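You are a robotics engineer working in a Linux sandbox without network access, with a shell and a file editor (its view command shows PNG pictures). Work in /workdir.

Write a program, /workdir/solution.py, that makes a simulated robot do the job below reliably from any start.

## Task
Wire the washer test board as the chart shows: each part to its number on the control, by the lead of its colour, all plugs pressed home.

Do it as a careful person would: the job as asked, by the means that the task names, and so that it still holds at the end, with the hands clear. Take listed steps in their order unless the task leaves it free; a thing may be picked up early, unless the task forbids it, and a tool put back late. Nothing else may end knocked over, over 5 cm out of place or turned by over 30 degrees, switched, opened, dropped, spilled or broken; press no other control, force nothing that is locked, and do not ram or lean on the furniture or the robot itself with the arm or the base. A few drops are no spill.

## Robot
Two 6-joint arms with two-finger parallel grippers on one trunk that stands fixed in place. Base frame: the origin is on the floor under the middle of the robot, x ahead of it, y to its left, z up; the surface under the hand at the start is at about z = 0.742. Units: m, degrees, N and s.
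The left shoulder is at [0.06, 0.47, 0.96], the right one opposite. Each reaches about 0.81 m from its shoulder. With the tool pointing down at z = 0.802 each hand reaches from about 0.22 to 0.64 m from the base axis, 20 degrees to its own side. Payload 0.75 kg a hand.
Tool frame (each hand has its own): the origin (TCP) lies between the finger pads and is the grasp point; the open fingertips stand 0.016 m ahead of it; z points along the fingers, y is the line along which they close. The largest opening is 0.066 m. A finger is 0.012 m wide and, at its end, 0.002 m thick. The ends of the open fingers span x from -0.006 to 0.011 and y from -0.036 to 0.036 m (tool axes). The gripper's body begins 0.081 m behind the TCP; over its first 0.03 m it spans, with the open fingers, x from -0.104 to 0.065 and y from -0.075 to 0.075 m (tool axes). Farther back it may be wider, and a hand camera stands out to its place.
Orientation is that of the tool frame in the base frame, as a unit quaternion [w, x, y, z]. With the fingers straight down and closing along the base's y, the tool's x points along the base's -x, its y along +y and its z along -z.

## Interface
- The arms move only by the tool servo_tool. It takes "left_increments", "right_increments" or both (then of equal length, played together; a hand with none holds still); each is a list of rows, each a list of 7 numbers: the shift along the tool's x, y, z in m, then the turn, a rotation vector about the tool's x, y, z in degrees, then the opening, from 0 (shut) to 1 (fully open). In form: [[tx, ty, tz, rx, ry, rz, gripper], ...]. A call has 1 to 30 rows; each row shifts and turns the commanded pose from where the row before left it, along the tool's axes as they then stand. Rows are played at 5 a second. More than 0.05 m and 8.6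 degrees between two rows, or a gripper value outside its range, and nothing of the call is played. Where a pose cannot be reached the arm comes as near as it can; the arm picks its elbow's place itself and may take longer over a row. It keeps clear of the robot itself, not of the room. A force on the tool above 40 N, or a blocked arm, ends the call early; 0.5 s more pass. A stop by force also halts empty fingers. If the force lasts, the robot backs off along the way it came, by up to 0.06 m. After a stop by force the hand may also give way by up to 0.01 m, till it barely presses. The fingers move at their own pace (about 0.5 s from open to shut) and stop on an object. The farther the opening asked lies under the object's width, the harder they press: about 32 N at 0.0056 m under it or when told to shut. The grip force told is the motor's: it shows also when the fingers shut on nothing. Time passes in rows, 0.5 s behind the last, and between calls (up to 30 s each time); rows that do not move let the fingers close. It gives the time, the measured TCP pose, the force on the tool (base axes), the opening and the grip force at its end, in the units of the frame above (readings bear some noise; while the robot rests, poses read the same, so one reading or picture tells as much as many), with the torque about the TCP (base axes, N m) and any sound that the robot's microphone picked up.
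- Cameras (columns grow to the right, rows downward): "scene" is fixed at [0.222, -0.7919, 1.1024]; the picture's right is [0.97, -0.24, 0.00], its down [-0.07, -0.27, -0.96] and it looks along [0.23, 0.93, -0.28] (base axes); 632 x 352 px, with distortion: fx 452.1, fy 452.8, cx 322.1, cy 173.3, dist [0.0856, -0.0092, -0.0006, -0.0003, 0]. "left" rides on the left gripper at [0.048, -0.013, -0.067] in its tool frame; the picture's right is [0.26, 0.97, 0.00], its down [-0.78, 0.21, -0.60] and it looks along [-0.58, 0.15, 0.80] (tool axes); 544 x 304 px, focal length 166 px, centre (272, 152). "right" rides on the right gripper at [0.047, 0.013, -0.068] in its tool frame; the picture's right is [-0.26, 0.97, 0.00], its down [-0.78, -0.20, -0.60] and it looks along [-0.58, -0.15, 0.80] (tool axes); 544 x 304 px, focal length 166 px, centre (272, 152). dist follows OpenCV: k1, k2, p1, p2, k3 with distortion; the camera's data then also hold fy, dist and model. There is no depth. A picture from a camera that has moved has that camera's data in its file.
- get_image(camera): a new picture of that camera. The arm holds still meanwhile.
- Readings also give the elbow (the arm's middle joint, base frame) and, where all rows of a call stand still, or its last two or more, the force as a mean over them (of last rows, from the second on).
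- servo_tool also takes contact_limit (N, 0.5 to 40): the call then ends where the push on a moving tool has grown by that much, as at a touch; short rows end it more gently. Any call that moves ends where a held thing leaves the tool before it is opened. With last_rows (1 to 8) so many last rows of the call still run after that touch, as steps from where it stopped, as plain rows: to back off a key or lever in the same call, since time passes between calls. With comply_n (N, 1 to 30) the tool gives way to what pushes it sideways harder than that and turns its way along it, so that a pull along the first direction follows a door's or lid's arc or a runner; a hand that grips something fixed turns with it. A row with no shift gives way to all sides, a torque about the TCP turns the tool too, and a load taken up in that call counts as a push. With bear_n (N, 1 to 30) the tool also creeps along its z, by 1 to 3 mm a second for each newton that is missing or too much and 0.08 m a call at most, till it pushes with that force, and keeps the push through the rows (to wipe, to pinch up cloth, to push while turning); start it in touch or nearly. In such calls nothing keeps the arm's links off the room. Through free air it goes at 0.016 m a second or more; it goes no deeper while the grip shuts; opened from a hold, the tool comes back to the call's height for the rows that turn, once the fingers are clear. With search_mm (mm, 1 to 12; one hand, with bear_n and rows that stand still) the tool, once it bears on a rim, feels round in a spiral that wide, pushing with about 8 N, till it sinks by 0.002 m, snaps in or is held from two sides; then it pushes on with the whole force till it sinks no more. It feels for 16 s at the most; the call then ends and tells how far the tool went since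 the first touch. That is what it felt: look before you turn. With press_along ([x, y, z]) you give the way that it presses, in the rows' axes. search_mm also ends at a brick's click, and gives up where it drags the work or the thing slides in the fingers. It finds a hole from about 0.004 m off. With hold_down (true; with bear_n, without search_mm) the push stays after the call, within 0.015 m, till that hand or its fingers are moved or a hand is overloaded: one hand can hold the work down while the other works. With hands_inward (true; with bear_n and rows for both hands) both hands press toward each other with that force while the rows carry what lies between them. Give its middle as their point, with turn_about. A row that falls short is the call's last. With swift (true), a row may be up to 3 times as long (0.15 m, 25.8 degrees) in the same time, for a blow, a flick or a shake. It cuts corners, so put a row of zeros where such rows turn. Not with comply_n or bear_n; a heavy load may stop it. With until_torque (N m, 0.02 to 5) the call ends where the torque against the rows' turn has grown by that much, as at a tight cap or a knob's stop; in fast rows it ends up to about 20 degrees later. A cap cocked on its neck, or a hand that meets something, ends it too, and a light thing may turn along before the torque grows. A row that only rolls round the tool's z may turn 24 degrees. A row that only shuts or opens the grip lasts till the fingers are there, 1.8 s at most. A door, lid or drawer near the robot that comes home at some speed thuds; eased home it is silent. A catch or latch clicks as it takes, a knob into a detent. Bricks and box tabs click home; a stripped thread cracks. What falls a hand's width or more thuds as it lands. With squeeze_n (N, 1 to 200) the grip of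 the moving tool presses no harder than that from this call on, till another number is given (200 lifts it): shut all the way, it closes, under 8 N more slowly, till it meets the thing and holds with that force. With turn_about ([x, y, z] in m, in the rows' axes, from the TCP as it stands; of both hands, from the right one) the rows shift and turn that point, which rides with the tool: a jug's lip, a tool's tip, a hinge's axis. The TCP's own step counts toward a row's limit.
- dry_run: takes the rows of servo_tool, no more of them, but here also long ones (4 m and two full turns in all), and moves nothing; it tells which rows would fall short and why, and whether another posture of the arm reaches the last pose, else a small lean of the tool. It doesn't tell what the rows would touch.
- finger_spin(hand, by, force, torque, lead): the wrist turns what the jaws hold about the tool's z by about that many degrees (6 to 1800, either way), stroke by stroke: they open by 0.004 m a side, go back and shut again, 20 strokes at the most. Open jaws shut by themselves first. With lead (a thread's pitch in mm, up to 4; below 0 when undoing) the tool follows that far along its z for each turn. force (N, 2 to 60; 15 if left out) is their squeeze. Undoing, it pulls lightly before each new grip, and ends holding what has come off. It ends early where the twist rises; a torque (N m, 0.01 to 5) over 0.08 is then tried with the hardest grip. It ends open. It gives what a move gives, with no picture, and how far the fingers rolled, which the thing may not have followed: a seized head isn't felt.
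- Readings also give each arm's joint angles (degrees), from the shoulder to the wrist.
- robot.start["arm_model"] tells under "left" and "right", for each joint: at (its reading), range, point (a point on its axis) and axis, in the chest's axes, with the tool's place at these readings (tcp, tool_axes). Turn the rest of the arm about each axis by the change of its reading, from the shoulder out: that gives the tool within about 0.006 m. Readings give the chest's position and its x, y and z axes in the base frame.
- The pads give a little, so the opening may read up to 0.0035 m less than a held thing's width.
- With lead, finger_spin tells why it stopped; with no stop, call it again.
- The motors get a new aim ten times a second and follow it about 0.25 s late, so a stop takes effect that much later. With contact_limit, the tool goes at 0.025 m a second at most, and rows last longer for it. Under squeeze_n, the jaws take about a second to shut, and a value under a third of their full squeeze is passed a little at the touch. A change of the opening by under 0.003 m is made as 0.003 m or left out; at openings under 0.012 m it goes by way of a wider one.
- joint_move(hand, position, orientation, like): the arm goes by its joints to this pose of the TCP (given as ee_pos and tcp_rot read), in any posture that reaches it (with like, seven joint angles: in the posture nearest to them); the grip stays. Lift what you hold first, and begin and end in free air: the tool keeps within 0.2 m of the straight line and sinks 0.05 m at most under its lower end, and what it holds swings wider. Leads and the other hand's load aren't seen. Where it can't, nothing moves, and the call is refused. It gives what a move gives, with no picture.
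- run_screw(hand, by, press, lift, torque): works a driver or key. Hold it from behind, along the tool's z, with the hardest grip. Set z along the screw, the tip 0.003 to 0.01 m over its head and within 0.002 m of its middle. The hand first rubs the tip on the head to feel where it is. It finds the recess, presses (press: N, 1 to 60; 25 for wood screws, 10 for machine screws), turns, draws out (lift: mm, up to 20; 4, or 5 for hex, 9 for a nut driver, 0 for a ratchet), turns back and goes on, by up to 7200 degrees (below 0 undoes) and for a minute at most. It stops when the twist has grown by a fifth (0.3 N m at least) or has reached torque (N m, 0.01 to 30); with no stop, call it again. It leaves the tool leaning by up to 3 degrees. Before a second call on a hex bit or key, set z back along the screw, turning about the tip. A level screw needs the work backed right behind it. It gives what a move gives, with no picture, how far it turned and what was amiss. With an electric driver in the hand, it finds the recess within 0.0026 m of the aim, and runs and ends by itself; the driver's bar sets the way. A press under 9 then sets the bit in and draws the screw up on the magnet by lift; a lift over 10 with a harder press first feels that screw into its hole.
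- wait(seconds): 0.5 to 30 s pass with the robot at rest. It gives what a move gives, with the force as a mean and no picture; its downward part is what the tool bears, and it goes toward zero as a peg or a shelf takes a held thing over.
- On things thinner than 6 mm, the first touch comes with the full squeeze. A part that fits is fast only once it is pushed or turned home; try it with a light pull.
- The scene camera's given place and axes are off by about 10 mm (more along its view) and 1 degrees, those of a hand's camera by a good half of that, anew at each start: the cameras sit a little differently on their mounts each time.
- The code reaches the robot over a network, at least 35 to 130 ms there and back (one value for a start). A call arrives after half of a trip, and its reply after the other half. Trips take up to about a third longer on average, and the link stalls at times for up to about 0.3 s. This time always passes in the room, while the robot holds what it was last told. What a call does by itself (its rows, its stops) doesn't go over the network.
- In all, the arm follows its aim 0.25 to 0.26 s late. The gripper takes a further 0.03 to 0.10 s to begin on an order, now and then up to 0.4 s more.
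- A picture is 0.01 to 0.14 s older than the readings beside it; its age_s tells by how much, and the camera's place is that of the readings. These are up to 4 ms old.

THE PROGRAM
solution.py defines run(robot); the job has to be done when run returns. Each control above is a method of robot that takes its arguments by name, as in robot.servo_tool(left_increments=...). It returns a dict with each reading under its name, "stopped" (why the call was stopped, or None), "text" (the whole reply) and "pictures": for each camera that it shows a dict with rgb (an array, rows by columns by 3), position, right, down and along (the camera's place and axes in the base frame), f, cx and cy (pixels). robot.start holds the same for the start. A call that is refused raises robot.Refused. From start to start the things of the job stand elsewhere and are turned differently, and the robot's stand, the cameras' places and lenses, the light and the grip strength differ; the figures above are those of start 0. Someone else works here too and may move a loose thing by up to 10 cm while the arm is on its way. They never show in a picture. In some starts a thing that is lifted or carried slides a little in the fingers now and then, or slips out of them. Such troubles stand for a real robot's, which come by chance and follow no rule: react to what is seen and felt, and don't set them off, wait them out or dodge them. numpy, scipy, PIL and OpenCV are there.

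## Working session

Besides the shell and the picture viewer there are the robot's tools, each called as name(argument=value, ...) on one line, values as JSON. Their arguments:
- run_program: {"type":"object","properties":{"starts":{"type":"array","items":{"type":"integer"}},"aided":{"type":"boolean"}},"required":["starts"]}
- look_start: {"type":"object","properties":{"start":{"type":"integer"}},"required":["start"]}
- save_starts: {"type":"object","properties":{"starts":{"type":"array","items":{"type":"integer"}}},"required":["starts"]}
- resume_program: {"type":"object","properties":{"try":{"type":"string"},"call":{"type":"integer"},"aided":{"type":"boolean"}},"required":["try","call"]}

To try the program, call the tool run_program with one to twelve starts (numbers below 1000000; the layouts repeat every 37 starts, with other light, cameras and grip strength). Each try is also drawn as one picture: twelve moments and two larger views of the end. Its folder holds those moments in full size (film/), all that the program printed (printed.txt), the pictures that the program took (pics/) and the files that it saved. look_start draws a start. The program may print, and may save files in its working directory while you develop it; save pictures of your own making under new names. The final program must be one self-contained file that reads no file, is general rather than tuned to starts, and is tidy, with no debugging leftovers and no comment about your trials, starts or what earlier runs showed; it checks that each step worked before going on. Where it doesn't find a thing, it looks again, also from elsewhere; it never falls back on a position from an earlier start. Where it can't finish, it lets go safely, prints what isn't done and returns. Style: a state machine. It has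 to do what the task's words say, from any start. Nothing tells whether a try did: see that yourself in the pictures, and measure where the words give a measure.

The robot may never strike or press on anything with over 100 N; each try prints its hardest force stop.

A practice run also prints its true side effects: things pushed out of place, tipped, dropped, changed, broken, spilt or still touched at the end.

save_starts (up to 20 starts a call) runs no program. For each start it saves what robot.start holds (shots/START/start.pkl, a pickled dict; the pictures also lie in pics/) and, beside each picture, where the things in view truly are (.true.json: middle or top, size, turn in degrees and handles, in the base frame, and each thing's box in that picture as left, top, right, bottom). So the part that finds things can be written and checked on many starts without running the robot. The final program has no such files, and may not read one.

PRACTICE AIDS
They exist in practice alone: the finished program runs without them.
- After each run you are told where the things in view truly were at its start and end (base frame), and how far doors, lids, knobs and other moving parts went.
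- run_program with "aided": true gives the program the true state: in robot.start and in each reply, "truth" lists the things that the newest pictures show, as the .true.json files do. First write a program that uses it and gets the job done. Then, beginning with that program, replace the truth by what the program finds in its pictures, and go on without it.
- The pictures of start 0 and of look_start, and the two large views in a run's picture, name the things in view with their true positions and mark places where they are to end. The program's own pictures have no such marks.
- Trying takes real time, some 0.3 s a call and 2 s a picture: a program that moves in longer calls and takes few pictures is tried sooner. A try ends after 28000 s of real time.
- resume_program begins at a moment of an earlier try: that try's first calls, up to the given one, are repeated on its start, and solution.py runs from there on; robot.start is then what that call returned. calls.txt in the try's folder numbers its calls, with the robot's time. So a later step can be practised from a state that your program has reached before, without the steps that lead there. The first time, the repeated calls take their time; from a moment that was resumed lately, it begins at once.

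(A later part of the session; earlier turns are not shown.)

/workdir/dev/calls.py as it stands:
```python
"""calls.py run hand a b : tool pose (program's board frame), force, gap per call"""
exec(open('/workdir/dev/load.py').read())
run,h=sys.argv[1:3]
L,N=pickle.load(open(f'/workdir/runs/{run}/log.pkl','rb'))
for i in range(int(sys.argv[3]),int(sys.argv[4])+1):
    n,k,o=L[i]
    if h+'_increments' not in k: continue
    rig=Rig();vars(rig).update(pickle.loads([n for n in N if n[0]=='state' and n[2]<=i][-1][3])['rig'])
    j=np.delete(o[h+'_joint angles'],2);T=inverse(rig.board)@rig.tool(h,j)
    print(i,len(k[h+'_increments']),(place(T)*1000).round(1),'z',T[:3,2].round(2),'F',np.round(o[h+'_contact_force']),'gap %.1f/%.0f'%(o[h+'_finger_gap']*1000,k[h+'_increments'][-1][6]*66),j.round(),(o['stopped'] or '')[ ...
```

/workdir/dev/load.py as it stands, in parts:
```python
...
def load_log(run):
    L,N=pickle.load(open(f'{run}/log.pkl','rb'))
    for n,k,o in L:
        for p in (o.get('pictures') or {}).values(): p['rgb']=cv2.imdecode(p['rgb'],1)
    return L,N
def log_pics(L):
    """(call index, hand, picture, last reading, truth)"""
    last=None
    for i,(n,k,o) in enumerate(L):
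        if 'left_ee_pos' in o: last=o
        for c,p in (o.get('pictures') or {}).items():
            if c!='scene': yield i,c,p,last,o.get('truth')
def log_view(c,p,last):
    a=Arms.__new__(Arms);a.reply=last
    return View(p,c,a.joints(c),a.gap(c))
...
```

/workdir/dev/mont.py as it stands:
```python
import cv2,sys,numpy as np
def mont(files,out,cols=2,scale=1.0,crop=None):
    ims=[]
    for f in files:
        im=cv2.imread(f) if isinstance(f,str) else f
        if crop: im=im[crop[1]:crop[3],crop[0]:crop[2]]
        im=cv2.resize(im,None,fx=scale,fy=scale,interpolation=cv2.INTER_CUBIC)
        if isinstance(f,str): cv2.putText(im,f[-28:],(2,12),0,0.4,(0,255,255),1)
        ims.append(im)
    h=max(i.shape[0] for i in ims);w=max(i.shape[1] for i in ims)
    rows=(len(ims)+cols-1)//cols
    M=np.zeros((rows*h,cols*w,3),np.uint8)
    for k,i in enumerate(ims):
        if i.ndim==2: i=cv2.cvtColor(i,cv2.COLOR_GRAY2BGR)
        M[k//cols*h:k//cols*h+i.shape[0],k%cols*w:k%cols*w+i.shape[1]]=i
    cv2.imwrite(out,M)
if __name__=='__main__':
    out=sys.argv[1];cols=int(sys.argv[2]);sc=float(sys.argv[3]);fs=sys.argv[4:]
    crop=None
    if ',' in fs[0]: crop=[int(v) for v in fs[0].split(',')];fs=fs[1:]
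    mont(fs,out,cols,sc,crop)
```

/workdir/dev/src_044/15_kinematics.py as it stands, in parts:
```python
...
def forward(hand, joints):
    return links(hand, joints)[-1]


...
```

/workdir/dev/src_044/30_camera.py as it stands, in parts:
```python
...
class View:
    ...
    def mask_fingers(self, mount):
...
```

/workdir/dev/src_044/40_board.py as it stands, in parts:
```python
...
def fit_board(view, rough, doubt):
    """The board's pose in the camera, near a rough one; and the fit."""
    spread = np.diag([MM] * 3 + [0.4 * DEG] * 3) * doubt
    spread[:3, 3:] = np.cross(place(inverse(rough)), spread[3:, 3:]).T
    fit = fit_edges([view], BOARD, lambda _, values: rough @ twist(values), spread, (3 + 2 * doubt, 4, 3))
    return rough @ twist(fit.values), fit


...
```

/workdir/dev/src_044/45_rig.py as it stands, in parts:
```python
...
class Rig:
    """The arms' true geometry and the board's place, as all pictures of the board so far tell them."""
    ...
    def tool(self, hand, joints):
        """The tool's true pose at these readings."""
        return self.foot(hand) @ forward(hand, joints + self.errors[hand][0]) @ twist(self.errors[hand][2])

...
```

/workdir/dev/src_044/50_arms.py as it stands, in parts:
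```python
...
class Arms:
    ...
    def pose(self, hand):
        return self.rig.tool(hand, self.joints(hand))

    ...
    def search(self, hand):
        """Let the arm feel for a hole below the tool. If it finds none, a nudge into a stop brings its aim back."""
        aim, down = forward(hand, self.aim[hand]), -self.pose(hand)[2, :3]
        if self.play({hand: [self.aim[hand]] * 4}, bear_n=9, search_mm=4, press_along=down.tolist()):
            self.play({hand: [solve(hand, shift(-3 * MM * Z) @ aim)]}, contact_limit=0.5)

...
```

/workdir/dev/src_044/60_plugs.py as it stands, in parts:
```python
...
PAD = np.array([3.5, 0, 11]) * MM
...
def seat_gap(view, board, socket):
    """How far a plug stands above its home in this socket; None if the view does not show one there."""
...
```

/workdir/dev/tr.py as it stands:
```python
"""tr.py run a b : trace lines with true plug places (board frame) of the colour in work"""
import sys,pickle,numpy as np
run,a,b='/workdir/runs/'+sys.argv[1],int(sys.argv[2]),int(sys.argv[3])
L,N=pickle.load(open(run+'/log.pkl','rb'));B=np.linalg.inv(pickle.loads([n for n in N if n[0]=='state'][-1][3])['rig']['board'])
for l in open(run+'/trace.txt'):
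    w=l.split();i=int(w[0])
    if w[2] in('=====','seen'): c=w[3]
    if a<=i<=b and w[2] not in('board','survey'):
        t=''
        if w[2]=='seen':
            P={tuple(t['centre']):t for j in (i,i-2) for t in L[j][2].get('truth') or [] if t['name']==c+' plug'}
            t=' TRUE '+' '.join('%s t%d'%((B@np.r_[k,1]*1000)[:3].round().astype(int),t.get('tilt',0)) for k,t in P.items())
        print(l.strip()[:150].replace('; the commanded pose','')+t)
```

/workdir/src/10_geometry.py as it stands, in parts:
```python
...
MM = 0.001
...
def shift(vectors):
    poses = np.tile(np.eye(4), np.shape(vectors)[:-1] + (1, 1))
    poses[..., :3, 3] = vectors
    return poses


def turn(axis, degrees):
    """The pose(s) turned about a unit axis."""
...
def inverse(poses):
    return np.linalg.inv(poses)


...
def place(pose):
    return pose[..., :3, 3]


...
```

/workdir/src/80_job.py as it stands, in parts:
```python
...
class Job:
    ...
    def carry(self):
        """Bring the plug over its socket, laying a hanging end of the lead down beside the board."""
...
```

```bash
cd /workdir && cat src/10_geometry.py src/15_kinematics.py src/45_rig.py
```

```text
import itertools

import cv2
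import numpy as np
from scipy.optimize import least_squares
from scipy.spatial.transform import Rotation

MM = 0.001
DEG = np.pi / 180
X, Y, Z = np.eye(3)
HANDS = ("left", "right")
OTHER = {"left": "right", "right": "left"}


# ---------------------------------------------------------------- geometry

def twist(values):
    """The 4 x 4 pose(s) of a shift (m) and a rotation vector (rad)."""
    values = np.asarray(values, float)
    flat = values.reshape(-1, 6)
    poses = np.tile(np.eye(4), (len(flat), 1, 1))
    poses[:, :3, :3] = Rotation.from_rotvec(flat[:, 3:]).as_matrix()
    poses[:, :3, 3] = flat[:, :3]
    return poses.reshape(values.shape[:-1] + (4, 4))


def untwist(poses):
    flat = poses.reshape(-1, 4, 4)
    turns = Rotation.from_matrix(flat[:, :3, :3]).as_rotvec()
    return np.c_[flat[:, :3, 3], turns].reshape(poses.shape[:-2] + (6,))


def shift(vectors):
    poses = np.tile(np.eye(4), np.shape(vectors)[:-1] + (1, 1))
    poses[..., :3, 3] = vectors
    return poses


def turn(axis, degrees):
    """The pose(s) turned about a unit axis."""
    angle = np.asarray(degrees, float)[..., None, None] * DEG
    cross = np.zeros((4, 4))
    cross[[2, 0, 1], [1, 2, 0]] = axis
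    cross -= cross.T
    return np.eye(4) + np.sin(angle) * cross + (1 - np.cos(angle)) * (cross @ cross)


def inverse(poses):
    return np.linalg.inv(poses)


def carry(poses, points):
    """Points (n x 3) taken through one pose or through each of several."""
    return points @ np.swapaxes(poses[..., :3, :3], -1, -2) + poses[..., None, :3, 3]


def place(pose):
    return pose[..., :3, 3]


def put(pose, position):
    """The same orientation at another position."""
    return shift(position - place(pose)) @ pose


def norm(vectors):
    return np.linalg.norm(vectors, axis=-1)


def unit(vectors):
    return vectors / np.maximum(norm(vectors), 1e-12)[..., None]


def heading(vectors):
    return np.arctan2(vectors[..., 1], vectors[..., 0]) / DEG


def wrap(degrees, period=360):
    return (degrees + period / 2) % period - period / 2


def apart(first, second):
    """Distance (m) and angle (degrees) between two poses."""
    step = untwist(inverse(first) @ second)
    return norm(step[..., :3]), norm(step[..., 3:]) / DEG


def lattice(*axes):
    return np.stack(np.meshgrid(*axes, indexing="ij"), -1).reshape(-1, len(axes)).astype(float)


def ramp(values, low, high):
    return np.clip((values - low) / (high - low), 0, 1)


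# ---------------------------------------------------------------- arm kinematics

SIDE = {"left": 1, "right": -1}
SHOULDER = {"left": np.array([0.06, 0.47, 0.96]), "right": np.array([0.06, -0.47, 0.96])}
UPPER_ARM, FOREARM, HAND_LENGTH, ELBOW_CRANK = 0.30585, 0.3, 0.19973, 11.227
JOINT_LIMITS = np.array([[-60, -70, 16, -165, 12, -167], [120, 67.5, 160, 165, 120, 167]])
UNREACHABLE = 100


def tool_pose(position, yaw=0.0, tilt=0.0):
    """Fingers down, then raised by tilt toward the heading yaw, the camera below them."""
    return shift(position) @ turn(Z, yaw) @ turn(Y, 180 - tilt)


def links(hand, joints):
    """The frames of the six joints and of the tool, for rows of joint angles."""
    angles, sign = np.moveaxis(np.asarray(joints, float), -1, 0), -SIDE[hand]
    base = shift(SHOULDER[hand]) @ turn(Z, sign * angles[0])
    shoulder = base @ turn(Y, angles[1] + ELBOW_CRANK)
    elbow = shoulder @ shift(UPPER_ARM * Z) @ turn(Y, angles[2] - ELBOW_CRANK)
    forearm = elbow @ shift(FOREARM * Z) @ turn(Z, sign * angles[3])
    wrist = forearm @ turn(Y, angles[4])
    flange = wrist @ turn(Z, sign * angles[5])
    return base, shoulder, elbow, forearm, wrist, flange, flange @ shift(HAND_LENGTH * Z)


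def forward(hand, joints):
    return links(hand, joints)[-1]


def jacobian(hand, joints):
    """How the TCP shifts for a degree of each joint."""
    places = place(forward(hand, joints[..., None, :] + np.vstack([np.zeros(6), np.eye(6) * 0.01])))
    return np.swapaxes(places[..., 1:, :] - places[..., :1, :], -1, -2) / 0.01


def solve(hand, poses):
    """The joint angles for these tool poses; the elbow of a pose out of reach lies beyond its limit."""
    wrist = place(poses) - poses[..., :3, 2] * HAND_LENGTH - SHOULDER[hand]
    span, sign = np.clip(norm(wrist), 0.05, UPPER_ARM + FOREARM - 1e-6), -SIDE[hand]
    bend = np.arccos((span ** 2 - UPPER_ARM ** 2 - FOREARM ** 2) / (2 * UPPER_ARM * FOREARM)) / DEG
    lift = np.arccos((span ** 2 + UPPER_ARM ** 2 - FOREARM ** 2) / (2 * span * UPPER_ARM))
    lean = (np.arccos(unit(wrist)[..., 2]) - lift) / DEG
    rest = turn(Y, -lean - bend) @ turn(Z, -heading(wrist)) @ poses
    return np.stack([sign * heading(wrist), lean - ELBOW_CRANK, bend + ELBOW_CRANK - (norm(wrist) - span) / MM,
                     sign * heading(rest[..., :2, 2]), np.arccos(np.clip(rest[..., 2, 2], -1, 1)) / DEG,
                     sign * heading(rest[..., 2, :2] * [-1, 1])], -1)


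def strain(joints):
    """A cost that grows toward the joints' limits and is prohibitive beyond them."""
    margins = np.minimum(joints - JOINT_LIMITS[0], JOINT_LIMITS[1] - joints) / [8, 4, 12, 12, 10, 8]
    return np.where(margins > 0, 4 * np.exp(-np.abs(margins)), UNREACHABLE - 10 * margins).sum(-1)


def straight(hand, start, end):
    """Joint waypoints that keep the TCP on a straight line while the wrist turns evenly."""
    route = np.linspace(start, end, 17)
    line = np.linspace(*place(forward(hand, route[[0, -1]])), 17)
    inner = route[1:-1]
    for _ in range(8):
        misses = line[1:-1] - place(forward(hand, inner))
        steps = np.linalg.pinv(jacobian(hand, inner)[..., :3], 0.05) @ misses[..., None]
        inner[:, :3] = np.clip(inner[:, :3] + np.clip(steps[..., 0], -12, 12), *JOINT_LIMITS[:, :3])
    return route[1:]


# ---------------------------------------------------------------- calibration

class Rig:
    """The arms' true geometry and the board's place, as all pictures of the board so far tell them."""

    # For each arm: offsets of the joints' readings, of its foot and of its tool.
    SPREAD = np.array([[1.5, 0.7, 0.7, 3, 2, 2.5], [3 * MM] * 3 + [DEG] * 3, [MM] * 3 + [0.5 * DEG] * 3])

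    def __init__(self):
        self.errors = {hand: np.zeros((3, 6)) for hand in HANDS}
        self.sightings = {hand: [] for hand in HANDS}
        self.mount = {}
        self.board = None

    def foot(self, hand):
        return shift(SHOULDER[hand]) @ twist(self.errors[hand][1]) @ shift(-SHOULDER[hand])

    def tool(self, hand, joints):
        """The tool's true pose at these readings."""
        return self.foot(hand) @ forward(hand, joints + self.errors[hand][0]) @ twist(self.errors[hand][2])

    def joints(self, hand, poses):
        """The readings at which the tool truly has these poses."""
        plain = inverse(self.foot(hand)) @ poses @ inverse(twist(self.errors[hand][2]))
        return solve(hand, plain) - self.errors[hand][0]

    def learn(self, view, rough=None, doubt=1.0):
        """Calibrate by a view if it shows the board well; tells whether it did."""
        seen, fit = fit_board(view, inverse(view.pose) @ self.board if rough is None else rough, doubt)
        if fit.share < 0.5 or fit.met < 40:
            return False
        covariance = 4 * inverse(fit.information + np.eye(6)) + np.diag([0.4 * MM] * 3 + [0.1 * DEG] * 3) ** 2
        self.sightings[view.hand].append((view.joints, seen, np.linalg.cholesky(inverse(covariance)).T))
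        if self.board is None:
            self.board = view.pose @ seen
        self.adjust()
        return True

    def adjust(self):
        data = {hand: [np.array(part) for part in zip(*rows)] for hand, rows in self.sightings.items() if rows}

        def misses(values):
            self.board = shift(values[:3] * MM) @ turn(Z, values[3])
            self.errors = dict(zip(HANDS, values[4:].reshape(2, 3, 6) * self.SPREAD))
            parts = [values[4:]]
            for hand, (joints, seen, whitening) in data.items():
                gaps = untwist(inverse(self.board) @ self.tool(hand, joints) @ self.mount[hand] @ seen)
                parts.append((whitening @ gaps[..., None]).ravel())
            return np.concatenate(parts)

        errors = np.array([self.errors[hand] for hand in HANDS]) / self.SPREAD
        start = np.r_[place(self.board) / MM, heading(self.board[:, 0]), errors.ravel()]
        misses(least_squares(misses, start, loss="soft_l1", f_scale=2, ftol=1e-4, max_nfev=30).x)
```

```bash
cd /workdir && python3 dev/tr.py 051_start162 108 135; python3 dev/calls.py 051_start162 left 110 122 2>&1 | head -30; python3 dev/calls.py 051_start162 right 110 122 2>&1 | head -30
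```

```text
110 t200 seen green [31 -258 -37 76] [31 -255 -34 37] [30 -260 -39 41] [1.2 -27 -16.3 42] [1.2 -35 -14.7 37] TRUE [  27 -258  -36] t87 [ -3 -72  13] t2
112 t204 pick right 0.788 0.155 [31 -258 -36] [-1.2 -57 -3.7] [-58 -58 -76]
114 t205 pick right 0.795 0.178 [31 -257 -36] [0.1 -57 -5.3] [-58 -58 -76]
118 t210 STOP stopped in row 1 (right hand): the force on the tool passed its limit at 45 N (the readings are from after the stop)
118 t210 MISHAP pick stopped in row 1 (right hand): the force on the tool passed its limit at 45 N (the readings are from after the stop); the command
121 t222 ===== green (134.7, -104) right
127 t229 seen green [30 -258 -36 77] [31 -256 -36 42] [30 -255 -36 45] [30 -260 -34 35] [15.7 -15.7 -21 34] TRUE [  27 -258  -36] t87 [ -3 -72  13] t2
129 t232 pick right 0.841 0.219 [30 -258 -36] [-0.4 -57 -4.2] [-58 -58 -76]
131 t233 pick right 0.833 0.166 [30 -258 -36] [0.8 -57 -5.1] [-58 -58 -76]
135 t238 STOP stopped in row 1 (right hand): the force on the tool passed its limit at 42 N (the readings are from after the stop)
135 t238 MISHAP pick stopped in row 1 (right hand): the force on the tool passed its limit at 42 N (the readings are from after the stop); the command
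111 8 [  39.2 -232.5   42. ] z [-0.04 -0.19 -0.98] F [-1. -2.  1.] gap 44.0/44 [ 44.  26. 100.  -9.  65. -21.] 
113 2 [  35.1 -241.4   -3.2] z [-0.04 -0.19 -0.98] F [-0.  1.  1.] gap 44.0/44 [ 44.  30. 104. -10.  57. -20.] 
115 1 [  33.1 -246.8  -12.5] z [-0.05 -0.16 -0.99] F [0. 1. 1.] gap 21.0/21 [ 43.  30. 106.  -8.  54. -22.] 
116 1 [  33.6 -247.1  -18.7] z [-0.05 -0.16 -0.99] F [-3. -1. 14.] gap 21.0/21 [ 43.  31. 106.  -8.  53. -22.] 
117 1 [  34.2 -246.8  -18.8] z [-0.04 -0.16 -0.99] F [-3. -0. 29.] gap 21.5/21 [ 43.  31. 106.  -8.  52. -22.] 
118 1 [  33.4 -246.6  -18.8] z [-0.04 -0.16 -0.99] F [-2.  0.  3.] gap 21.0/21 [ 43.  31. 106.  -8.  52. -22.] stopped in row 1 
119 2 [  35.1 -246.7  -17.8] z [-0.04 -0.16 -0.99] F [-2. -1.  0.] gap 32.0/32 [ 43.  31. 106.  -9.  52. -22.] 
120 10 [  34.4 -247.9  149. ] z [-0.04 -0.16 -0.99] F [ 0. -0. -3.] gap 32.0/32 [ 43.  14.  97.  -7.  79. -26.] 
121 11 [ -21.3 -403.2  233.2] z [ 0.    0.01 -1.  ] F [2. 2. 1.] gap 32.0/32 [ 21. -19. 117.  -1.  83.  24.] 
122 12 [ -12.7 -271.1   87. ] z [ 0.28 -0.11 -0.95] F [1. 0. 3.] gap 66.0/66 [ 52.   4. 126. -25.  49.   0.] 
```

```bash
cd /workdir && grep -h "straddle" runs/051_*/printed.txt | awk '{print}' | sed -E 's/^.*straddle/straddle/' | head -150 | awk '{printf "%s %s %s %s %s %s | ", $2,$3,$4,$5,$6,$7} END {print ""}' | cut -c1-4000
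```

```text
(no output)
```

```bash
cd /workdir && cat dev/load.py dev/calls.py dev/stats.py; ls runs/051_start162; grep -c . runs/051_start162/printed.txt; cat dev/tr.py
```

```text
"""dev helper: exec all src files into this namespace, plus drawing helpers"""
import glob,pickle,sys,time,json,os
sys.path.insert(0,'/workdir/dev')
for _f in sorted(glob.glob('/workdir/src/*.py')):
    exec(compile(open(_f).read(),_f,'exec'))
from mont import mont
np.set_printoptions(suppress=True,linewidth=220,precision=3)
def read_pose(d,h):
    q=d[h+'_tcp_rot'];T=shift(d[h+'_ee_pos']);T[:3,:3]=Rotation.from_quat([q[1],q[2],q[3],q[0]]).as_matrix();return T
def canvas(v,s=2,gamma=.7):
    im=((np.clip(v.rgb,0,255)/255)**gamma*255).astype(np.uint8)[...,::-1]
    return cv2.resize(im,None,fx=s,fy=s,interpolation=cv2.INTER_CUBIC)
def dots(im,px,s=2,col=(0,255,0),r=1):
    for p in px:
        if abs(p).max()<3000: cv2.circle(im,(int(round(((p[0]+.5)*s-.5)*4)),int(round(((p[1]+.5)*s-.5)*4))),int(r*4),col,-1,cv2.LINE_AA,2)
    return im
def draw(im,v,outline,T,s=2,col=(0,255,0),r=.7):
    P=outline.rows[:,:3];px=v.project(carry(T,P))
    ok=(sample(v.clear,px)>.99)&~outline.hidden(P,place(inverse(T)))
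    return dots(im,px[ok],s,col,r)
def label(im,t,y=14): cv2.putText(im,t,(3,y),0,.5,(0,0,0),3);cv2.putText(im,t,(3,y),0,.5,(0,255,255),1);return im
def load_log(run):
    L,N=pickle.load(open(f'{run}/log.pkl','rb'))
    for n,k,o in L:
        for p in (o.get('pictures') or {}).values(): p['rgb']=cv2.imdecode(p['rgb'],1)
    return L,N
def log_pics(L):
    """(call index, hand, picture, last reading, truth)"""
    last=None
    for i,(n,k,o) in enumerate(L):
        if 'left_ee_pos' in o: last=o
        for c,p in (o.get('pictures') or {}).items():
            if c!='scene': yield i,c,p,last,o.get('truth')
def log_view(c,p,last):
    a=Arms.__new__(Arms);a.reply=last
    return View(p,c,a.joints(c),a.gap(c))
def dataset(s):
    """calibrated views and true plugs of a collector run"""
    if s in (0,3,4,6,21,35):
        L,N=load_log(f'runs/018_start{s}');rig=Rig();rig.mount,rig.errors,rig.sightings,rig.board=N[0]
    else:
        L,N=load_log(f'runs/017_start{s}');rig=Rig();rig.mount,_,obs=pickle.load(open('dev/calib1.pkl','rb'))[s]
        for x in obs: rig.sightings[x[1]].append((x[2],x[3],np.linalg.cholesky(np.linalg.inv(np.linalg.inv(x[4])*4+np.diag([.4*MM]*3+[.1*DEG]*3)**2)).T))
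        x=obs[1];rig.board=forward(x[1],x[2])@rig.mount[x[1]]@x[3];rig.adjust()
    V=[];T={}
    for i,c,p,last,tr in log_pics(L):
        v=log_view(c,p,last);v.mask_fingers(rig.mount[c]);v.pose=rig.tool(c,v.joints)@rig.mount[c];v.i=i;V.append(v)
        for t in tr or []:
            if 'plug' in t['name']: T[t['name'].split()[0],tuple(np.round(t['centre'],2))]=shift(t['centre'])@turn(Z,t['yaw']+90)@turn(Y,90)@shift(-.0005*Z)
    return rig,V,[(k[0],P) for k,P in T.items()]
SETS=(0,3,4,6,21,35,2,8,18,1)
"""calls.py run hand a b : tool pose (program's board frame), force, gap per call"""
exec(open('/workdir/dev/load.py').read())
run,h=sys.argv[1:3]
L,N=pickle.load(open(f'/workdir/runs/{run}/log.pkl','rb'))
for i in range(int(sys.argv[3]),int(sys.argv[4])+1):
    n,k,o=L[i]
    if h+'_increments' not in k: continue
    rig=Rig();vars(rig).update(pickle.loads([n for n in N if n[0]=='state' and n[2]<=i][-1][3])['rig'])
    j=np.delete(o[h+'_joint angles'],2);T=inverse(rig.board)@rig.tool(h,j)
    print(i,len(k[h+'_increments']),(place(T)*1000).round(1),'z',T[:3,2].round(2),'F',np.round(o[h+'_contact_force']),'gap %.1f/%.0f'%(o[h+'_finger_gap']*1000,k[h+'_increments'][-1][6]*66),j.round(),(o['stopped'] or '')[:17],*[l for l in o['text'].splitlines() if 'heard' in l])
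"""stats.py runglob: per-socket summary"""
import sys,glob,re
for d in sorted(sum((glob.glob('/workdir/runs/'+g) for g in sys.argv[1:]),[])):
    try: T=open(d+'/trace.txt').read().splitlines()
    except: continue
    o=''
    for l in T:
        w=l.split()
        if len(w)<3: continue
        k=w[2]
        if k=='=====': o+=' |'+w[0]+w[3][:3]+('P' if '(0,' in l else 'C')+':'
        elif k=='seen': o+='s' if '|' in o else ''
        elif k=='pick': o+='p'
        elif k=='shut': g=float(w[4]);o+='W' if 14<g<18.4 else 'A' if 18.4<g<22.5 and abs(float(w[-1]))>15 and abs(float(w[-1]))<50 else 'N' if 8<g<=14 else '(%.0f)'%g
        elif k=='meet': o+='m'
        elif k=='hover': o+='h'
        elif k=='pressed': o+=('S' if 'search' in l else '' if float(w[3])<10 else '.')+('!' if 'True' in l else '')
        elif k=='crossed': o+='x'
        elif k=='seat': o+='<%.1f%s>'%(float(w[-2]),'' if float(w[-1])>.42 else '?')
        elif k=='inspected': o+=' I%s '%w[3]
        elif k=='MISHAP': o+='#'
        elif k=='no': o+='X'
    print(d[14:],re.sub('s{4,}',lambda m:'s%d'%len(m[0]),o))
calls.txt
film
film.png
log.pkl
pics
printed.txt
solution.py
trace.txt
3
"""tr.py run a b : trace lines with true plug places (board frame) of the colour in work"""
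import sys,pickle,numpy as np
run,a,b='/workdir/runs/'+sys.argv[1],int(sys.argv[2]),int(sys.argv[3])
L,N=pickle.load(open(run+'/log.pkl','rb'));B=np.linalg.inv(pickle.loads([n for n in N if n[0]=='state'][-1][3])['rig']['board'])
for l in open(run+'/trace.txt'):
    w=l.split();i=int(w[0])
    if w[2] in('=====','seen'): c=w[3]
    if a<=i<=b and w[2] not in('board','survey'):
        t=''
        if w[2]=='seen':
            P={tuple(t['centre']):t for j in (i,i-2) for t in L[j][2].get('truth') or [] if t['name']==c+' plug'}
            t=' TRUE '+' '.join('%s t%d'%((B@np.r_[k,1]*1000)[:3].round().astype(int),t.get('tilt',0)) for k,t in P.items())
        print(l.strip()[:150].replace('; the commanded pose','')+t)
```

```bash
cd /workdir && cat > dev/descent.py <<'E'
exec(open('/workdir/dev/load.py').read())
rows=[]
for d in sorted(glob.glob('runs/'+sys.argv[1])):
    L,N=pickle.load(open(d+'/log.pkl','rb'))
    T=[l.split() for l in open(d+'/trace.txt')]
    P=[(int(w[0]),w[3]) for w in T if len(w)>3 and w[2]=='pick']
    for (a,h),(b,h2) in zip(P,P[1:]):
        if b!=a+2: continue
        p=lambda i:forward(h,np.delete(L[i][2][h+'_joint angles'],2))
        try:
            j=b+2
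            while L[j][1][h+'_increments'][-1][6]>0 and j<b+12: j+=1
            z=[place(inverse(p(b+1))@p(i))[2]/MM for i in (b+2,j-1)]
            rows.append((z[0],z[1],L[b+2][2][h+'_contact_force'][2],max(L[i][2][h+'_contact_force'][2] for i in range(b+2,j)),j-b-3,int(d.split('start')[1]),b))
        except Exception as e: pass
rows=np.array(rows);print(len(rows));print(rows[np.argsort(-rows[:,3])][:16].round(1));print(np.percentile(rows[:,:4],[0,5,25,50,75,95,100],axis=0).round(1))
E
python3 dev/descent.py '051_*'
```

```text
125
[[ 12.1  11.9   5.1  36.1   6.  159.  554. ]
 [ 11.4  11.2  10.6  35.8   7.  161.  337. ]
 [  4.3  13.6  26.4  26.4   9.  165.  411. ]
 [ 12.6  13.7   3.9  22.6   7.  159.  438. ]
 [ 11.5  12.9   1.8  21.4   7.  159.  180. ]
 [ 12.1  12.5   8.   20.5   4.  158.  224. ]
 [ 10.5  11.    4.6  18.7   8.  161.  114. ]
 [  6.5  16.3  17.6  17.6   7.  162.  148. ]
 [ 12.6  12.4   2.   12.1   7.  165.  216. ]
 [  5.3   9.    1.5  11.9   5.  163.  227. ]
 [ 12.3  12.7   5.   11.3   7.  166.  567. ]
 [ 11.   11.2   5.   11.1   5.  160.  200. ]
 [ 12.1  12.4   3.1  10.7   5.  166.  172. ]
 [ 10.   11.2   4.6  10.5   4.  166.  112. ]
 [ 12.6  14.3   5.7  10.4   7.  157.  542. ]
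 [ 13.9  14.4   4.7   8.3   1.  155.  426. ]]
[[ 4.3  9.   0.9  0.9]
 [10.1 11.4  1.5  1.6]
 [12.1 12.9  1.9  2. ]
 [13.  13.8  2.2  2.4]
 [13.9 14.5  2.8  3.3]
 [15.  15.7  5.6 18.5]
 [15.9 16.3 26.4 36.1]]
```

```bash
cd /workdir && python3 dev/tr.py 051_start165 395 470
```

```text
395 t686 pressed 13 True [-0.0 -0.0 9.4 0.3 -0.2 -0.2] [5.4 4.0 14.3]
396 t689 pressed 18 True [-0.3 0.0 9.6 0.3 -0.3 0.0] [1.0 2.3 21]
399 t693 seat (134.7, 0) -0.436 0.833
401 t702 ===== red (0, 72) left
407 t710 seen red [-18.5 -217 -38 74] [-13.3 -217 -37 36] [-12.1 -213 -40 38] [-37 -201 -38 40] [-39 -209 -37 39] TRUE [ -47 -206  -38] t80 [ -23 -217  -39] t85
409 t714 pick right 0.74 2.33 [-18.8 -217 -38] [56 4.3 -8.5] [0.0 -90 -0.0]
411 t715 pick right 0.736 1.99 [-19.1 -218 -38] [57 3.1 -6.1] [0.0 -90 -0.0]
413 t718 blocked [0.6 -0.1 9.8]
413 t718 straddle 0 [1.5 -0.2 9.7]
417 t722 straddle -0.0329 [0.1 1.4 0.9]
424 t729 shut right 17.1 [-8.8 -0.9 10.8] 89.8 0.0415
426 t730 held right 0.566 67.2 [1.4 9.5] 65.9 moved 0.126 [10.2 -1.3] -23.9
426 t730 meet 2.38 [-46 -8.6 446] [-0.0 -0.9 0.5] 0.0605 [29 5.2 96 110 67 136] [74 27 71 -120 56 -0.1]
431 t746 held left right 0.589 125 [3.6 11.2] 95.6 moved 0.544 [2.2 1.7] 29.7
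432 t750 blocked [-3.1 -5.3 -13.7]
436 t752 held left right 0.599 140 [4.6 10.2] 97.2 moved 0.324 [1.0 -1.0] 1.58
439 t760 shut left 29.6 [7.6 0.0 15.5] 45 -0.304
443 t762 held left right 0.65 150 [4.7 10.1] 97.1 moved -0.0103 [0.1 -0.1] -0.164
448 t772 shut left 29.6 [10.3 0.9 16.7] 45.1 -0.0227
452 t774 held left right 0.645 150 [4.6 10.2] 96.4 moved 0.119 [-0.1 0.1] -0.654
455 t782 shut left 30 [6.5 0.0 13.5] 44.9 0.118
457 t784 MISHAP hand_over the other hand got no hold of the plug
460 t792 meet 1.66 [-66 -14.0 465] [-0.3 -0.9 0.4] 0.0593 [29 6.3 94 111 76 136] [75 19.6 74 -113 45 -13.9]
464 t798 held left right 0.622 141 [4.2 10.8] 96.4 moved 0.224 [-0.4 0.7] 0.0018
466 t806 shut left 29.6 [6.2 -1.6 14.8] 30.3 0.0301
470 t808 held left right 0.625 140 [4.1 10.9] 96.4 moved 0.02 [-0.1 0.0] 0.00879
```

```bash
cd /workdir && cat src/60_plugs.py | head -60; cat > dev/stations.py <<'E'
exec(open('/workdir/dev/load.py').read())
import re
rows=[]
for d in sorted(sum((glob.glob('runs/'+g) for g in sys.argv[1:]),[])):
    try: T=open(d+'/trace.txt').read().splitlines()
    except: continue
    ins=None
    for n,l in enumerate(T):
        w=l.split()
        if len(w)<3: continue
        if w[2]=='=====': ins=w[-1]
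        if w[2]=='shut' and 8<float(w[4])<22.5: hold=w[3];gap=float(w[4])
        if w[2]=='meet' and ins:
            m=[x for x in T[n+1:n+3] if ' held left right' in x]
            if not m: continue
            x,z,a=map(float,re.search(r'\[(\S+) (\S+)\] (\S+)',m[0]).groups())
            held=shift([x*MM,0,z*MM])@turn(Y,a);pads=carry(inverse(held),PAD[None])[0]/MM
            out=''
            for y in T[n+2:n+16]:
                v=y.split()
                if v[2]=='blocked': out+='b '
                if v[2]=='shut':
                    out+='%.0f '%float(v[4])
                    if 8<float(v[4])<22.5: break
                if v[2] in('MISHAP','meet'): out+='#';break
            rows.append((hold==ins,round(pads[2],1),round(pads[0],1),round(a),round(gap),out,d[5:],w[0]))
for k in (False,True):
    R=sorted(r for r in rows if r[0]==k)
    print(k,len(R),np.percentile([r[1] for r in R],[0,5,25,50,75,95,100]))
    for i,r in enumerate(R):
        if len(r[5].split())>1 or (i<8 and not k) or (k and i>len(R)-8): print(r[1:])
E
python3 dev/stations.py '04[0-9]_*' '051_*'
```

```text
# ---------------------------------------------------------------- seeing the plugs

# Plug frame (mm): origin in the middle of the body, z toward the metal tip, y along the wide side.
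BODY = np.array([6, 9, 12])
TIP = np.array([3, 6, 21])
# The middle of the fingers' pads in the tool frame.
PAD = np.array([3.5, 0, 11]) * MM
# For each colour: its direction in the chroma plane, and where it begins to count and counts in full.
HUES = {"red": (-5, 0.2, 0.65), "green": (-143, 0.12, 0.55), "blue": (133, 0.2, 0.55), "yellow": (-82, 0.3, 0.8)}


def plug_outline(with_tip):
    outline = Outline()
    outline.box(*((-half, half) for half in BODY - 0.3), 1.5)
    if with_tip:
        outline.box((-TIP[0], TIP[0]), (-TIP[1], TIP[1]), (BODY[2], TIP[2]), 1.2)
    return outline


def plug_probes():
    """Pairs of points on and around a plug: sideways (in its half widths, plus mm), along it, toward the eye."""
    body, beside = ([(*aside, z, 0) for z in (-7, 0, 7)] for aside in ((0.5, 0), (1, 2.5)))
    tip, around = [(0.2, 0, 17.5, 2)], [(0.6, 3.5, 19, 0), (0, 3, 26.5, 0), (1, 0, -18, 0)]
    cable, verge = ([(0, step, z, 0) for z in (-19, -24, -29, -34)] for step in (0, 5.5))
    return np.array(body + beside + tip + around + cable + verge)[:, None] * [[1, 1, 1, 1], [-1, -1, 1, 1]]


PLUG, PLUG_BODY = plug_outline(True), plug_outline(False)
PROBES = plug_probes().reshape(-1, 4)


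def likeness(view, colour):
    """For each pixel: how much it looks like this colour's lead, and a tint that speaks against that."""
    if colour not in view.maps:
        if colour in HUES:
            angle, low, high = HUES[colour]
            along, across = np.moveaxis(view.chroma @ turn(Z, angle)[:2, :2], -1, 0)
            layers = ramp(along - 1.2 * np.abs(across), low, high), np.zeros_like(along)
        else:
            layers = 5.5 - view.light, ramp(norm(view.chroma), 0.2, 0.5)
        view.maps = {colour: np.dstack(layers).astype(np.float32)}
    return view.maps[colour]


def plug_contrast(views, colour, poses):
    """How well a plug at each pose stands out in the views, up to 1: by its tip, sides, ends and cable."""
    total, weight = np.zeros((5, len(poses))), 0.5
    for view in views:
        in_camera = inverse(view.pose) @ poses
        eyes = place(inverse(in_camera))
        toward = unit(eyes * [1, 1, 0])[:, None]
        aside = np.cross(Z, toward)
        widths = (np.abs(aside) @ BODY * PROBES[:, 0] + PROBES[:, 1])[..., None]
        pixels = view.project(carry(in_camera, (widths * aside + PROBES[:, 2:3] * Z + PROBES[:, 3:] * toward) * MM))
        values, tint = sample(likeness(view, colour), pixels).T.reshape(2, -1, 2, len(poses))
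        body, beside, (tip,), (by_tip, ahead, behind), cable, verge = np.split(values, [3, 6, 7, 10, 14])
        sides, rear = (np.maximum(step, -0.4 * step).mean(0) for step in (body - beside, body[0] - behind))
        cues = [body.min((0, 1)) - tip.max(0), *(sides + by_tip - tip), rear + (ahead - tip).mean(0),
False 90 [-0.9    9.645 10.525 11.    11.7   13.6   14.6  ]
(np.float64(-0.9), np.float64(-0.3), 96, 17, '30 30 28 30 #', '051_start165', '493')
(np.float64(-0.7), np.float64(-0.1), 96, 17, '30 29 30 29 #', '051_start165', '460')
(np.float64(-0.1), np.float64(0.2), 96, 17, 'b 30 30 30 #', '051_start165', '426')
(np.float64(9.5), np.float64(-3.0), -122, 11, '17 ', '041_start115', '390')
(np.float64(9.6), np.float64(-5.5), -96, 17, '17 ', '041_start146', '412')
(np.float64(9.7), np.float64(1.9), 111, 17, '17 ', '041_start133', '586')
(np.float64(9.8), np.float64(-1.5), -105, 17, '17 ', '041_start133', '688')
(np.float64(9.9), np.float64(-2.1), -113, 17, '17 ', '041_start128', '177')
(np.float64(10.8), np.float64(2.2), 105, 17, 'b 17 ', '041_start138', '411')
(np.float64(11.0), np.float64(1.8), 102, 17, 'b 17 ', '051_start156', '241')
(np.float64(13.7), np.float64(-0.7), 133, 17, 'b b b b #', '041_start138', '995')
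(np.float64(13.9), np.float64(-0.9), 134, 17, 'b b b b #', '041_start138', '970')
True 137 [-10.9   -5.92  -4.9   -4.3   -3.5   -1.8    4.7 ]
(np.float64(-4.4), np.float64(2.5), 83, 17, 'b 17 ', '041_start138', '63')
(np.float64(-4.0), np.float64(0.2), 96, 17, 'b 17 ', '051_start160', '261')
(np.float64(-3.8), np.float64(6.5), 76, 18, 'b 17 ', '041_start138', '755')
(np.float64(-1.8), np.float64(1.8), 102, 11, '11 ', '051_start166', '121')
(np.float64(-1.3), np.float64(-0.9), 66, 20, '17 ', '041_start133', '210')
(np.float64(-1.2), np.float64(-2.7), 78, 17, '26 17 ', '041_start138', '929')
(np.float64(-1.1), np.float64(-3.9), 93, 17, '17 ', '041_start128', '640')
(np.float64(0.3), np.float64(8.9), 121, 11, '11 ', '051_start162', '551')
(np.float64(1.0), np.float64(-3.4), 95, 17, '17 ', '041_start128', '1025')
(np.float64(4.7), np.float64(0.7), 60, 17, '11 ', '041_start117', '626')
```

```bash
cd /workdir && python3 dev/stats.py '051_*' | sed -E 's/^([0-9a-z_]+) .*[^>]((<[-0-9.?]+>){11,}) I/\1 \2 I/' | cut -c1-200; python3 dev/final.py '051_*'; cat dev/final.py; sed -n '/^def seat_gap/,$p' src/60_plugs.py
```

```text
051_start155 <1.0><0.9><0.9><1.1><0.3><-0.2><-0.6><0.8><1.7><-0.6><2.8><1.0> I10 
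051_start156 <0.4><1.0><1.0><1.1><1.2><-0.3><-0.8><1.7><1.2><-0.7><0.3> I10 
051_start157 <0.9><1.1><0.3><0.2><-0.5><-0.1><0.8><1.1><-0.5><0.4><-0.5> I10 
051_start158 <-0.0><0.5><1.2><-0.8><1.5><1.4><0.8><-0.2><-0.8><-1.2><-0.7> I10 
051_start159 <0.4><1.4><1.4><1.3><-0.1><1.3><-0.5><0.7><0.7><-0.8><-0.6> I10 
051_start160 <0.0><0.8><0.5><-0.2><0.2><1.4><0.9><0.8><-0.4><-0.5><0.4> I10 
051_start161 <0.7><2.2><1.9><0.8><2.0><1.5><0.7><0.9><0.9><-0.0><-0.4><-0.9><-0.8> I10 
051_start162 <-0.3><0.9><1.2><-0.2><-0.2><-0.0><1.0><-0.1><0.9><0.1><-1.3> I10 
051_start163 <-0.1><0.9><1.2><1.2><0.7><-0.2><0.1><0.9><1.2><-0.2><-0.6> I10 
051_start164 <1.1><0.8><0.7><0.2><0.3><1.5><0.8><0.7><0.4><-0.3><-1.3> I10 
051_start165 <-0.2><1.1><0.7><-0.7><1.5><1.1><0.8><-0.3><-0.4><-0.6><-0.2> I10 
051_start166 <-0.3><-0.5><-0.2><-1.2><-1.3><-0.2><0.0><-0.1><-1.1><-0.9><0.1> I10 
051_start155 greP52/2 greC52/1 bluC52/4 bluP52/2 blaP52/1 blaC53/1 redP52/2 redC52/1 yelP52/0 yelC52/3
051_start156 greP51/1 greC51/0 bluC52/3 bluP51/0 blaP51/2 blaC52/3 redP51/1 redC51/1 yelP51/0 yelC51/0
051_start157 greP52/1 greC52/0 bluC53/4 bluP52/1 blaP52/1 blaC52/1 redP52/2 redC52/1 yelP52/0 yelC52/3
051_start158 greP51/1 greC51/2 bluC51/1 bluP51/0 blaP51/1 blaC51/2 redP51/0 redC51/0 yelP51/0 yelC51/1
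051_start159 greP52/1 greC52/1 bluC52/1 bluP52/0 blaP52/0 blaC52/3 redP52/0 redC52/1 yelP52/0 yelC52/2
051_start160 greP52/0 greC52/2 bluC52/0 bluP52/0 blaP52/2 blaC52/1 redP52/0 redC52/1 yelP52/0 yelC52/1
051_start161 greP51/1 greC51/1 bluC51/0 bluP51/1 blaP51/1 blaC51/0 redP53/2 redC52/3 yelP51/2 yelC53/3
051_start162 greP52/0 greC52/3 bluC51/0 bluP51/0 blaP51/0 blaC51/1 redP51/0 redC52/1 yelP51/0 yelC51/0
051_start163 greP52/0 greC52/1 bluC52/1 bluP52/0 blaP52/1 blaC53/3 redP52/0 redC52/0 yelP52/0 yelC52/2
051_start164 greP52/0 greC53/1 bluP52/2 blaP52/3 blaC59/1 redP52/0 redC53/5 yelP52/0
051_start165 greP52/2 greC52/1 bluC51/0 bluP51/0 blaP51/1 blaC52/2 redP51/1 redC51/1 yelP52/2 yelC51/1
051_start166
{'name': 'black plug', 'centre': [0.558, -0.084, 0.803], 'size': [0.018, 0.012, 0.041], 'yaw': -97.0, 'tilt': 2, 'foot_top_z': [0.782, 0.823]}
"""final.py runs: last true place of each plug relative to its nearest socket (needs aided run)"""
exec(open('/workdir/dev/load.py').read())
for d in sorted(sum((glob.glob('/workdir/runs/'+g) for g in sys.argv[1:]),[])):
    L,N=pickle.load(open(d+'/log.pkl','rb'));B=inverse(pickle.loads([n for n in N if n[0]=='state'][-1][3])['rig']['board'])
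    last={};z0=min(t['centre'][2] for t in L[0][2]['truth'] if 'plug' in t['name'])
    for n,k,o in L:
        for t in o.get('truth') or []:
            if 'plug' in t['name']:
                p=(B@np.r_[t['centre'],1])[:3]/MM
                for s in SOCKETS[t['name'].split()[0]]:
                    if norm(p[:2]-s)<8 and p[2]<20: last[t['name'][:3]+'PC'[s[0]>0]]=(round((t['centre'][2]-z0)/MM),t.get('tilt'));tt=t
    print(d[14:],*[f'{k}{v[0]}/{v[1]:.0f}' for k,v in last.items()])
print(tt)
def seat_gap(view, board, socket):
    """How far a plug stands above its home in this socket; None if the view does not show one there."""
    pivot = inverse(view.pose) @ board @ shift(np.array([*socket, -4]) * MM)
    spread = np.diag([0.4 * MM, 0.4 * MM, 3 * MM] + [2 * DEG] * 3)
    fit = fit_edges([view], PLUG_BODY, lambda _, values: pivot @ twist(values) @ shift(17.5 * MM * Z), spread, (7, 4, 3))
    note("seat", socket, fit.values[2] / MM + 1.5, fit.share)  #D
    return fit.values[2] + 1.5 * MM if fit.share > 0.42 else None


def views_of(views, position, most=5):
    """The nearest views that show a place."""
    shown = [view for view in views if sample(view.clear, view.pixels(position[None]))[0] > 0.99]
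    return sorted(shown, key=lambda view: norm(place(view.pose) - position))[:most]


def locate_plug(views, colour, guess):
    """The pose of a loose plug near a guess, and how sure that is."""
    spread = np.array([2 * MM] * 3 + [8 * DEG] * 2 + [0])
    found, _ = climb(lambda values: plug_contrast(views, colour, guess @ twist(values)), np.zeros((2, 6)), spread)
    poses, fits = zip(*(fit_plug(views, rough @ turn(Z, roll), [2 * MM] * 3 + [7 * DEG] * 2 + [14 * DEG], (6, 4, 3))
                        for rough in (guess, guess @ twist(found[0])) for roll in (0, 45, 90, 135)))
    sureness = 0.7 * np.array([fit.share for fit in fits]) + 0.3 * plug_contrast(views, colour, np.array(poses))
    return poses[sureness.argmax()], sureness.max()


def plug_guesses(views, colour, board, likely):
    """Poses of what may be loose plugs, the best first, from blobs in the views laid onto level planes."""
    xs, ys = np.arange(-170, 330, 4), np.arange(-480, 480, 4)
    blobs = []
    for level in (7, 18, 30, 52):
        points = carry(board, lattice(xs, ys, [TABLE_Z + level]) * MM).reshape(len(xs), len(ys), 3)
        total, weight = 0, 1e-6
        for view in views:
            pixels, sight = view.pixels(points), place(view.pose) - points
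            weights = sample(view.clear, pixels) * (0.2 * sight[..., 2] / (sight ** 2).sum(-1)) ** 2
            total, weight = total + weights[..., None] * sample(likeness(view, colour), pixels), weight + weights
        spot, ground = (cv2.GaussianBlur(total, (0, 0), size) / cv2.GaussianBlur(weight, (0, 0), size)[..., None]
                        for size in (0.8, 4))
        strength = np.tanh(5 * (spot - ground)[..., 0]) * (1 - spot[..., 1]) * ramp(weight, 0.05, 0.8)
        blobs.append(np.c_[points[strength > 0.1], strength[strength > 0.1]])
    blobs = np.vstack(blobs)
    if not len(blobs):
        return []

    def score(poses):
        return plug_contrast(views, colour, poses) * likely(place(poses))

    places = blobs[np.argsort(-blobs[:, 3] * likely(blobs[:, :3]))[:1200], :3]
    starts = shift(places)[:, None] @ turn(Z, np.arange(0, 360, 10)) @ turn(Y, (-92, -125) * 18)
    scores = np.array([plug_contrast(views, colour, poses) for poses in starts.swapaxes(0, 1)]) * likely(places)
    starts = spaced(starts.reshape(-1, 4, 4)[np.argsort(-scores.T.ravel())[:500]], 12 * MM)[:24]
    found, scores = climb(lambda values: score(twist(values)), untwist(starts),
                          np.array([2.5 * MM] * 3 + [14 * DEG] * 3), brood=40)
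    return spaced(twist(found), 14 * MM)[:min(5, (scores > 0.25).sum())]


def spaced(poses, distance):
    """The plug poses without those whose ends both lie this near to an earlier one's."""
    ends, kept = carry(poses, np.outer([1, -1], BODY * Z * MM)), [0]
    for index in range(1, len(poses)):
        if norm(ends[kept] - ends[index]).max(1).min() > distance:
            kept.append(index)
    return poses[kept]
```

```bash
cd /workdir && cat src/40_board.py; cat > dev/seat2.py <<'E'
exec(open('/workdir/dev/load.py').read())
note=lambda *a:None
from multiprocessing import Pool
def one(d):
    L,N=load_log(d);out=[]
    st=[n for n in N if n[0]=='state' and n[1]=='inspect'][-1]
    rig=Rig();vars(rig).update(pickle.loads(st[3])['rig'])
    T=[l.split() for l in open(d+'/trace.txt')]
    S={int(w[0]):eval(w[3]+w[4]) for w in T if len(w)>3 and w[2]=='seat' and int(w[0])>st[2]}
    for i,c,p,last,tr in log_pics(L):
        if i in S:
            v=log_view(c,p,last);v.mask_fingers(rig.mount[c]);v.pose=rig.tool(c,v.joints)@rig.mount[c]
            a=seat_gap(v,rig.board,S[i])
            seen,fit=fit_board(v,inverse(v.pose)@rig.board,1.0)
            b=seat_gap(v,v.pose@seen,S[i])
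            out.append((S[i],a/MM,(b or 9)/MM,fit.share))
    return d,out
with Pool(6) as P:
    for d,out in P.map(one,sorted(glob.glob('runs/'+sys.argv[1]))):
        print(d[5:],'rig ',*['%5.1f'%o[1] for o in out]);print(d[5:],'view',*['%5.1f'%o[2] for o in out], ' share %.2f'%min(o[3] for o in out))
E
python3 dev/seat2.py '051_*'; nproc
```

```text
# ---------------------------------------------------------------- the board

# Board frame (mm): origin in the mouth of the middle part's socket, x toward the control, z up.
PART_YS = (144, 72, 0, -72, -144)
CONTROL_X = 134.7
CONTROL_YS = (104, 52, 0, -52, -104)
BOARD_XS, BOARD_YS, BOARD_Z, TABLE_Z = (-67.5, 169.1), (-187.7, 187.7), -33.5, -45.5


def add_mouth(outline, x, y):
    outline.patch((x - 3.6, x + 3.6), (y - 6.7, y + 6.7), 0, 2, 1, 1.5)


def board_outline():
    outline = Outline()
    outline.box(BOARD_XS, BOARD_YS, (TABLE_Z, BOARD_Z), 5, 0.5)
    outline.box((103.1, 156.4), (-134.2, 134.2), (BOARD_Z, 0), 3, 0.7)
    for y in CONTROL_YS:
        add_mouth(outline, CONTROL_X, y)
    for y in PART_YS:
        add_mouth(outline, 0, y)
        outline.box((-12.7, 12.7), (y - 14.7, y + 14.7), (BOARD_Z, 0), 3)
        outline.patch((-65.5, -52.7), (y - 33.5, y + 33.5), BOARD_Z, 5, -1, 0.5)
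        outline.solid((-44, -13), (y - 22, y + 22), (BOARD_Z, -5))
    return outline


def board_swatches():
    """Groups of points with the colour they should show (wood, red, blue), and their weights."""
    ys, xs = np.linspace(-175, 175, 15), np.linspace(-40, 155, 8)
    groups = [(lattice((30, 60, 90), ys, [BOARD_Z]), 0, 2), (lattice(xs, (-178, 178), [BOARD_Z]), 0, 2),
              (lattice(xs, (-199, 199), [TABLE_Z]), 0, -1), (lattice([-79], ys, [TABLE_Z]), 0, -1),
              (lattice((112, 148), ys[2:-2], [0]), 0, -1), (lattice((-6, 6), PART_YS, [0]), 0, -1),
              (lattice((-32, -24), (9, 17), [0]), 1, 1), (lattice((-32, -24), (-9, -17), [0]), 2, 1)]
    points = np.vstack([group for group, _, _ in groups]) * MM
    weights = np.vstack([np.tile(np.eye(3)[colour] * weight / len(group), (len(group), 1))
                         for group, colour, weight in groups])
    return points, weights


BOARD = board_outline()


def fit_board(view, rough, doubt):
    """The board's pose in the camera, near a rough one; and the fit."""
    spread = np.diag([MM] * 3 + [0.4 * DEG] * 3) * doubt
    spread[:3, 3:] = np.cross(place(inverse(rough)), spread[3:, 3:]).T
    fit = fit_edges([view], BOARD, lambda _, values: rough @ twist(values), spread, (3 + 2 * doubt, 4, 3))
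    return rough @ twist(fit.values), fit


def find_board(view):
    """Search a whole picture for the board; gives its pose in the camera."""
    red, blue = view.chroma[..., 0], view.chroma[..., 1]
    wood = ramp(0.6 * red - 0.8 * blue, 0.2, 0.4) * ramp(red, 0.75, 0.55) * ramp(red, 0.02, 0.1)
    colours = cv2.GaussianBlur(np.dstack([wood, ramp(red, 0.5, 0.8), ramp(blue - red, 0.4, 0.8)]), (0, 0), 2)
    points, weights = board_swatches()
    to_camera = inverse(view.pose)

    def score(values):
        return (sample(colours, view.project(carry(to_camera @ twist(values), points))) * weights).sum((1, 2))

    grid = lattice(np.arange(0.22, 0.62, 0.012), np.arange(-0.26, 0.26, 0.012), [0.785], [0], [0],
                   np.arange(-20, 21, 10) * DEG)
    spread = np.array([8 * MM] * 3 + [3 * DEG] * 3)
    found, _ = climb(score, grid[np.argsort(-score(grid))[:6]], spread, rounds=10, brood=100)
    fits = []
    for rough in to_camera @ twist(found[:3]):
        fit = fit_edges([view], BOARD, lambda _, values: rough @ twist(values), np.diag(spread), (10, 5, 3))
        fits.append((rough @ twist(fit.values), fit.share))
    return max(fits, key=lambda fit: fit[1])[0]
051_start155 rig    0.9   0.9   1.2   0.3  -0.2  -0.6   0.8   1.7  -0.6   2.8   1.0
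051_start155 view   2.2   2.6   2.4   1.8   3.0   1.8   1.7   1.8   0.7   2.9   2.5  share 0.28
051_start156 rig    1.0   1.0   1.1   1.2  -0.3  -0.8   1.7   1.3  -0.7   0.3
051_start156 view   1.5   1.4   1.2   2.7   1.4   1.3   1.3   1.7   1.2   2.2  share 0.29
051_start157 rig    1.0   0.3   0.2  -0.5  -0.1   0.8   1.1  -0.5   0.4  -0.5
051_start157 view   2.2   1.7   2.3   0.2   2.3   1.7   2.2   2.7   3.4   0.7  share 0.26
051_start158 rig    0.5   1.2  -0.8   1.5   1.4   0.8  -0.2  -0.8  -1.2  -0.7
051_start158 view   1.3   1.8   1.0   2.0   2.0   1.9   2.2   1.9   2.3   2.0  share 0.23
051_start159 rig    1.4   1.4   1.3  -0.1   1.3  -0.5   0.7   0.7  -0.8  -0.6
051_start159 view   1.4   1.2   0.9   2.0 9000.0   1.3   1.1   1.5   1.2   1.5  share 0.26
051_start160 rig    0.7   0.5  -0.2   0.2   1.4   0.9   0.8  -0.4  -0.5   0.4
051_start160 view   0.9   1.6   1.2   1.6   2.0   1.5   1.5   3.1   2.2   2.5  share 0.30
051_start161 rig    2.2   1.9   0.8   2.0   1.5   0.7   0.9   0.9  -0.0  -0.4  -0.9  -0.8
051_start161 view   2.3   2.2   1.2   2.5   2.6   0.6   1.2   1.2   1.1   1.5   1.3   1.2  share 0.24
051_start162 rig    0.9   1.2  -0.2  -0.2  -0.0   1.0  -0.1   0.9   0.1  -1.3
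051_start162 view   1.4   2.0   2.1   1.8   2.1   1.6   1.4   2.1   2.5   2.0  share 0.31
051_start163 rig    0.9   1.2   1.2   0.7  -0.2   0.1   0.9   1.2  -0.2  -0.6
051_start163 view   1.7   1.7   1.7   0.5   0.1   1.9   1.6   1.9  -0.8   1.6  share 0.25
051_start164 rig    0.8   0.7   0.2   0.3   1.5   0.8   0.7   0.4  -0.3  -1.3
051_start164 view   1.4   1.3   2.2  -0.1   2.4   1.5   1.5   2.7   2.3   1.8  share 0.29
051_start165 rig    1.1   0.7  -0.7   1.5   1.1   0.8  -0.3  -0.4  -0.6  -0.2
051_start165 view   1.5   1.6  -0.3   1.9   1.7   1.6   1.8   1.5   1.0   0.9  share 0.27
051_start166 rig   -0.5  -0.2  -1.2  -1.3  -0.2   0.0  -0.1  -1.1  -0.9   0.1
051_start166 view   1.9   1.1   0.8  -0.9   1.2   1.4   1.3   2.0  -0.4   0.3  share 0.25
2
```

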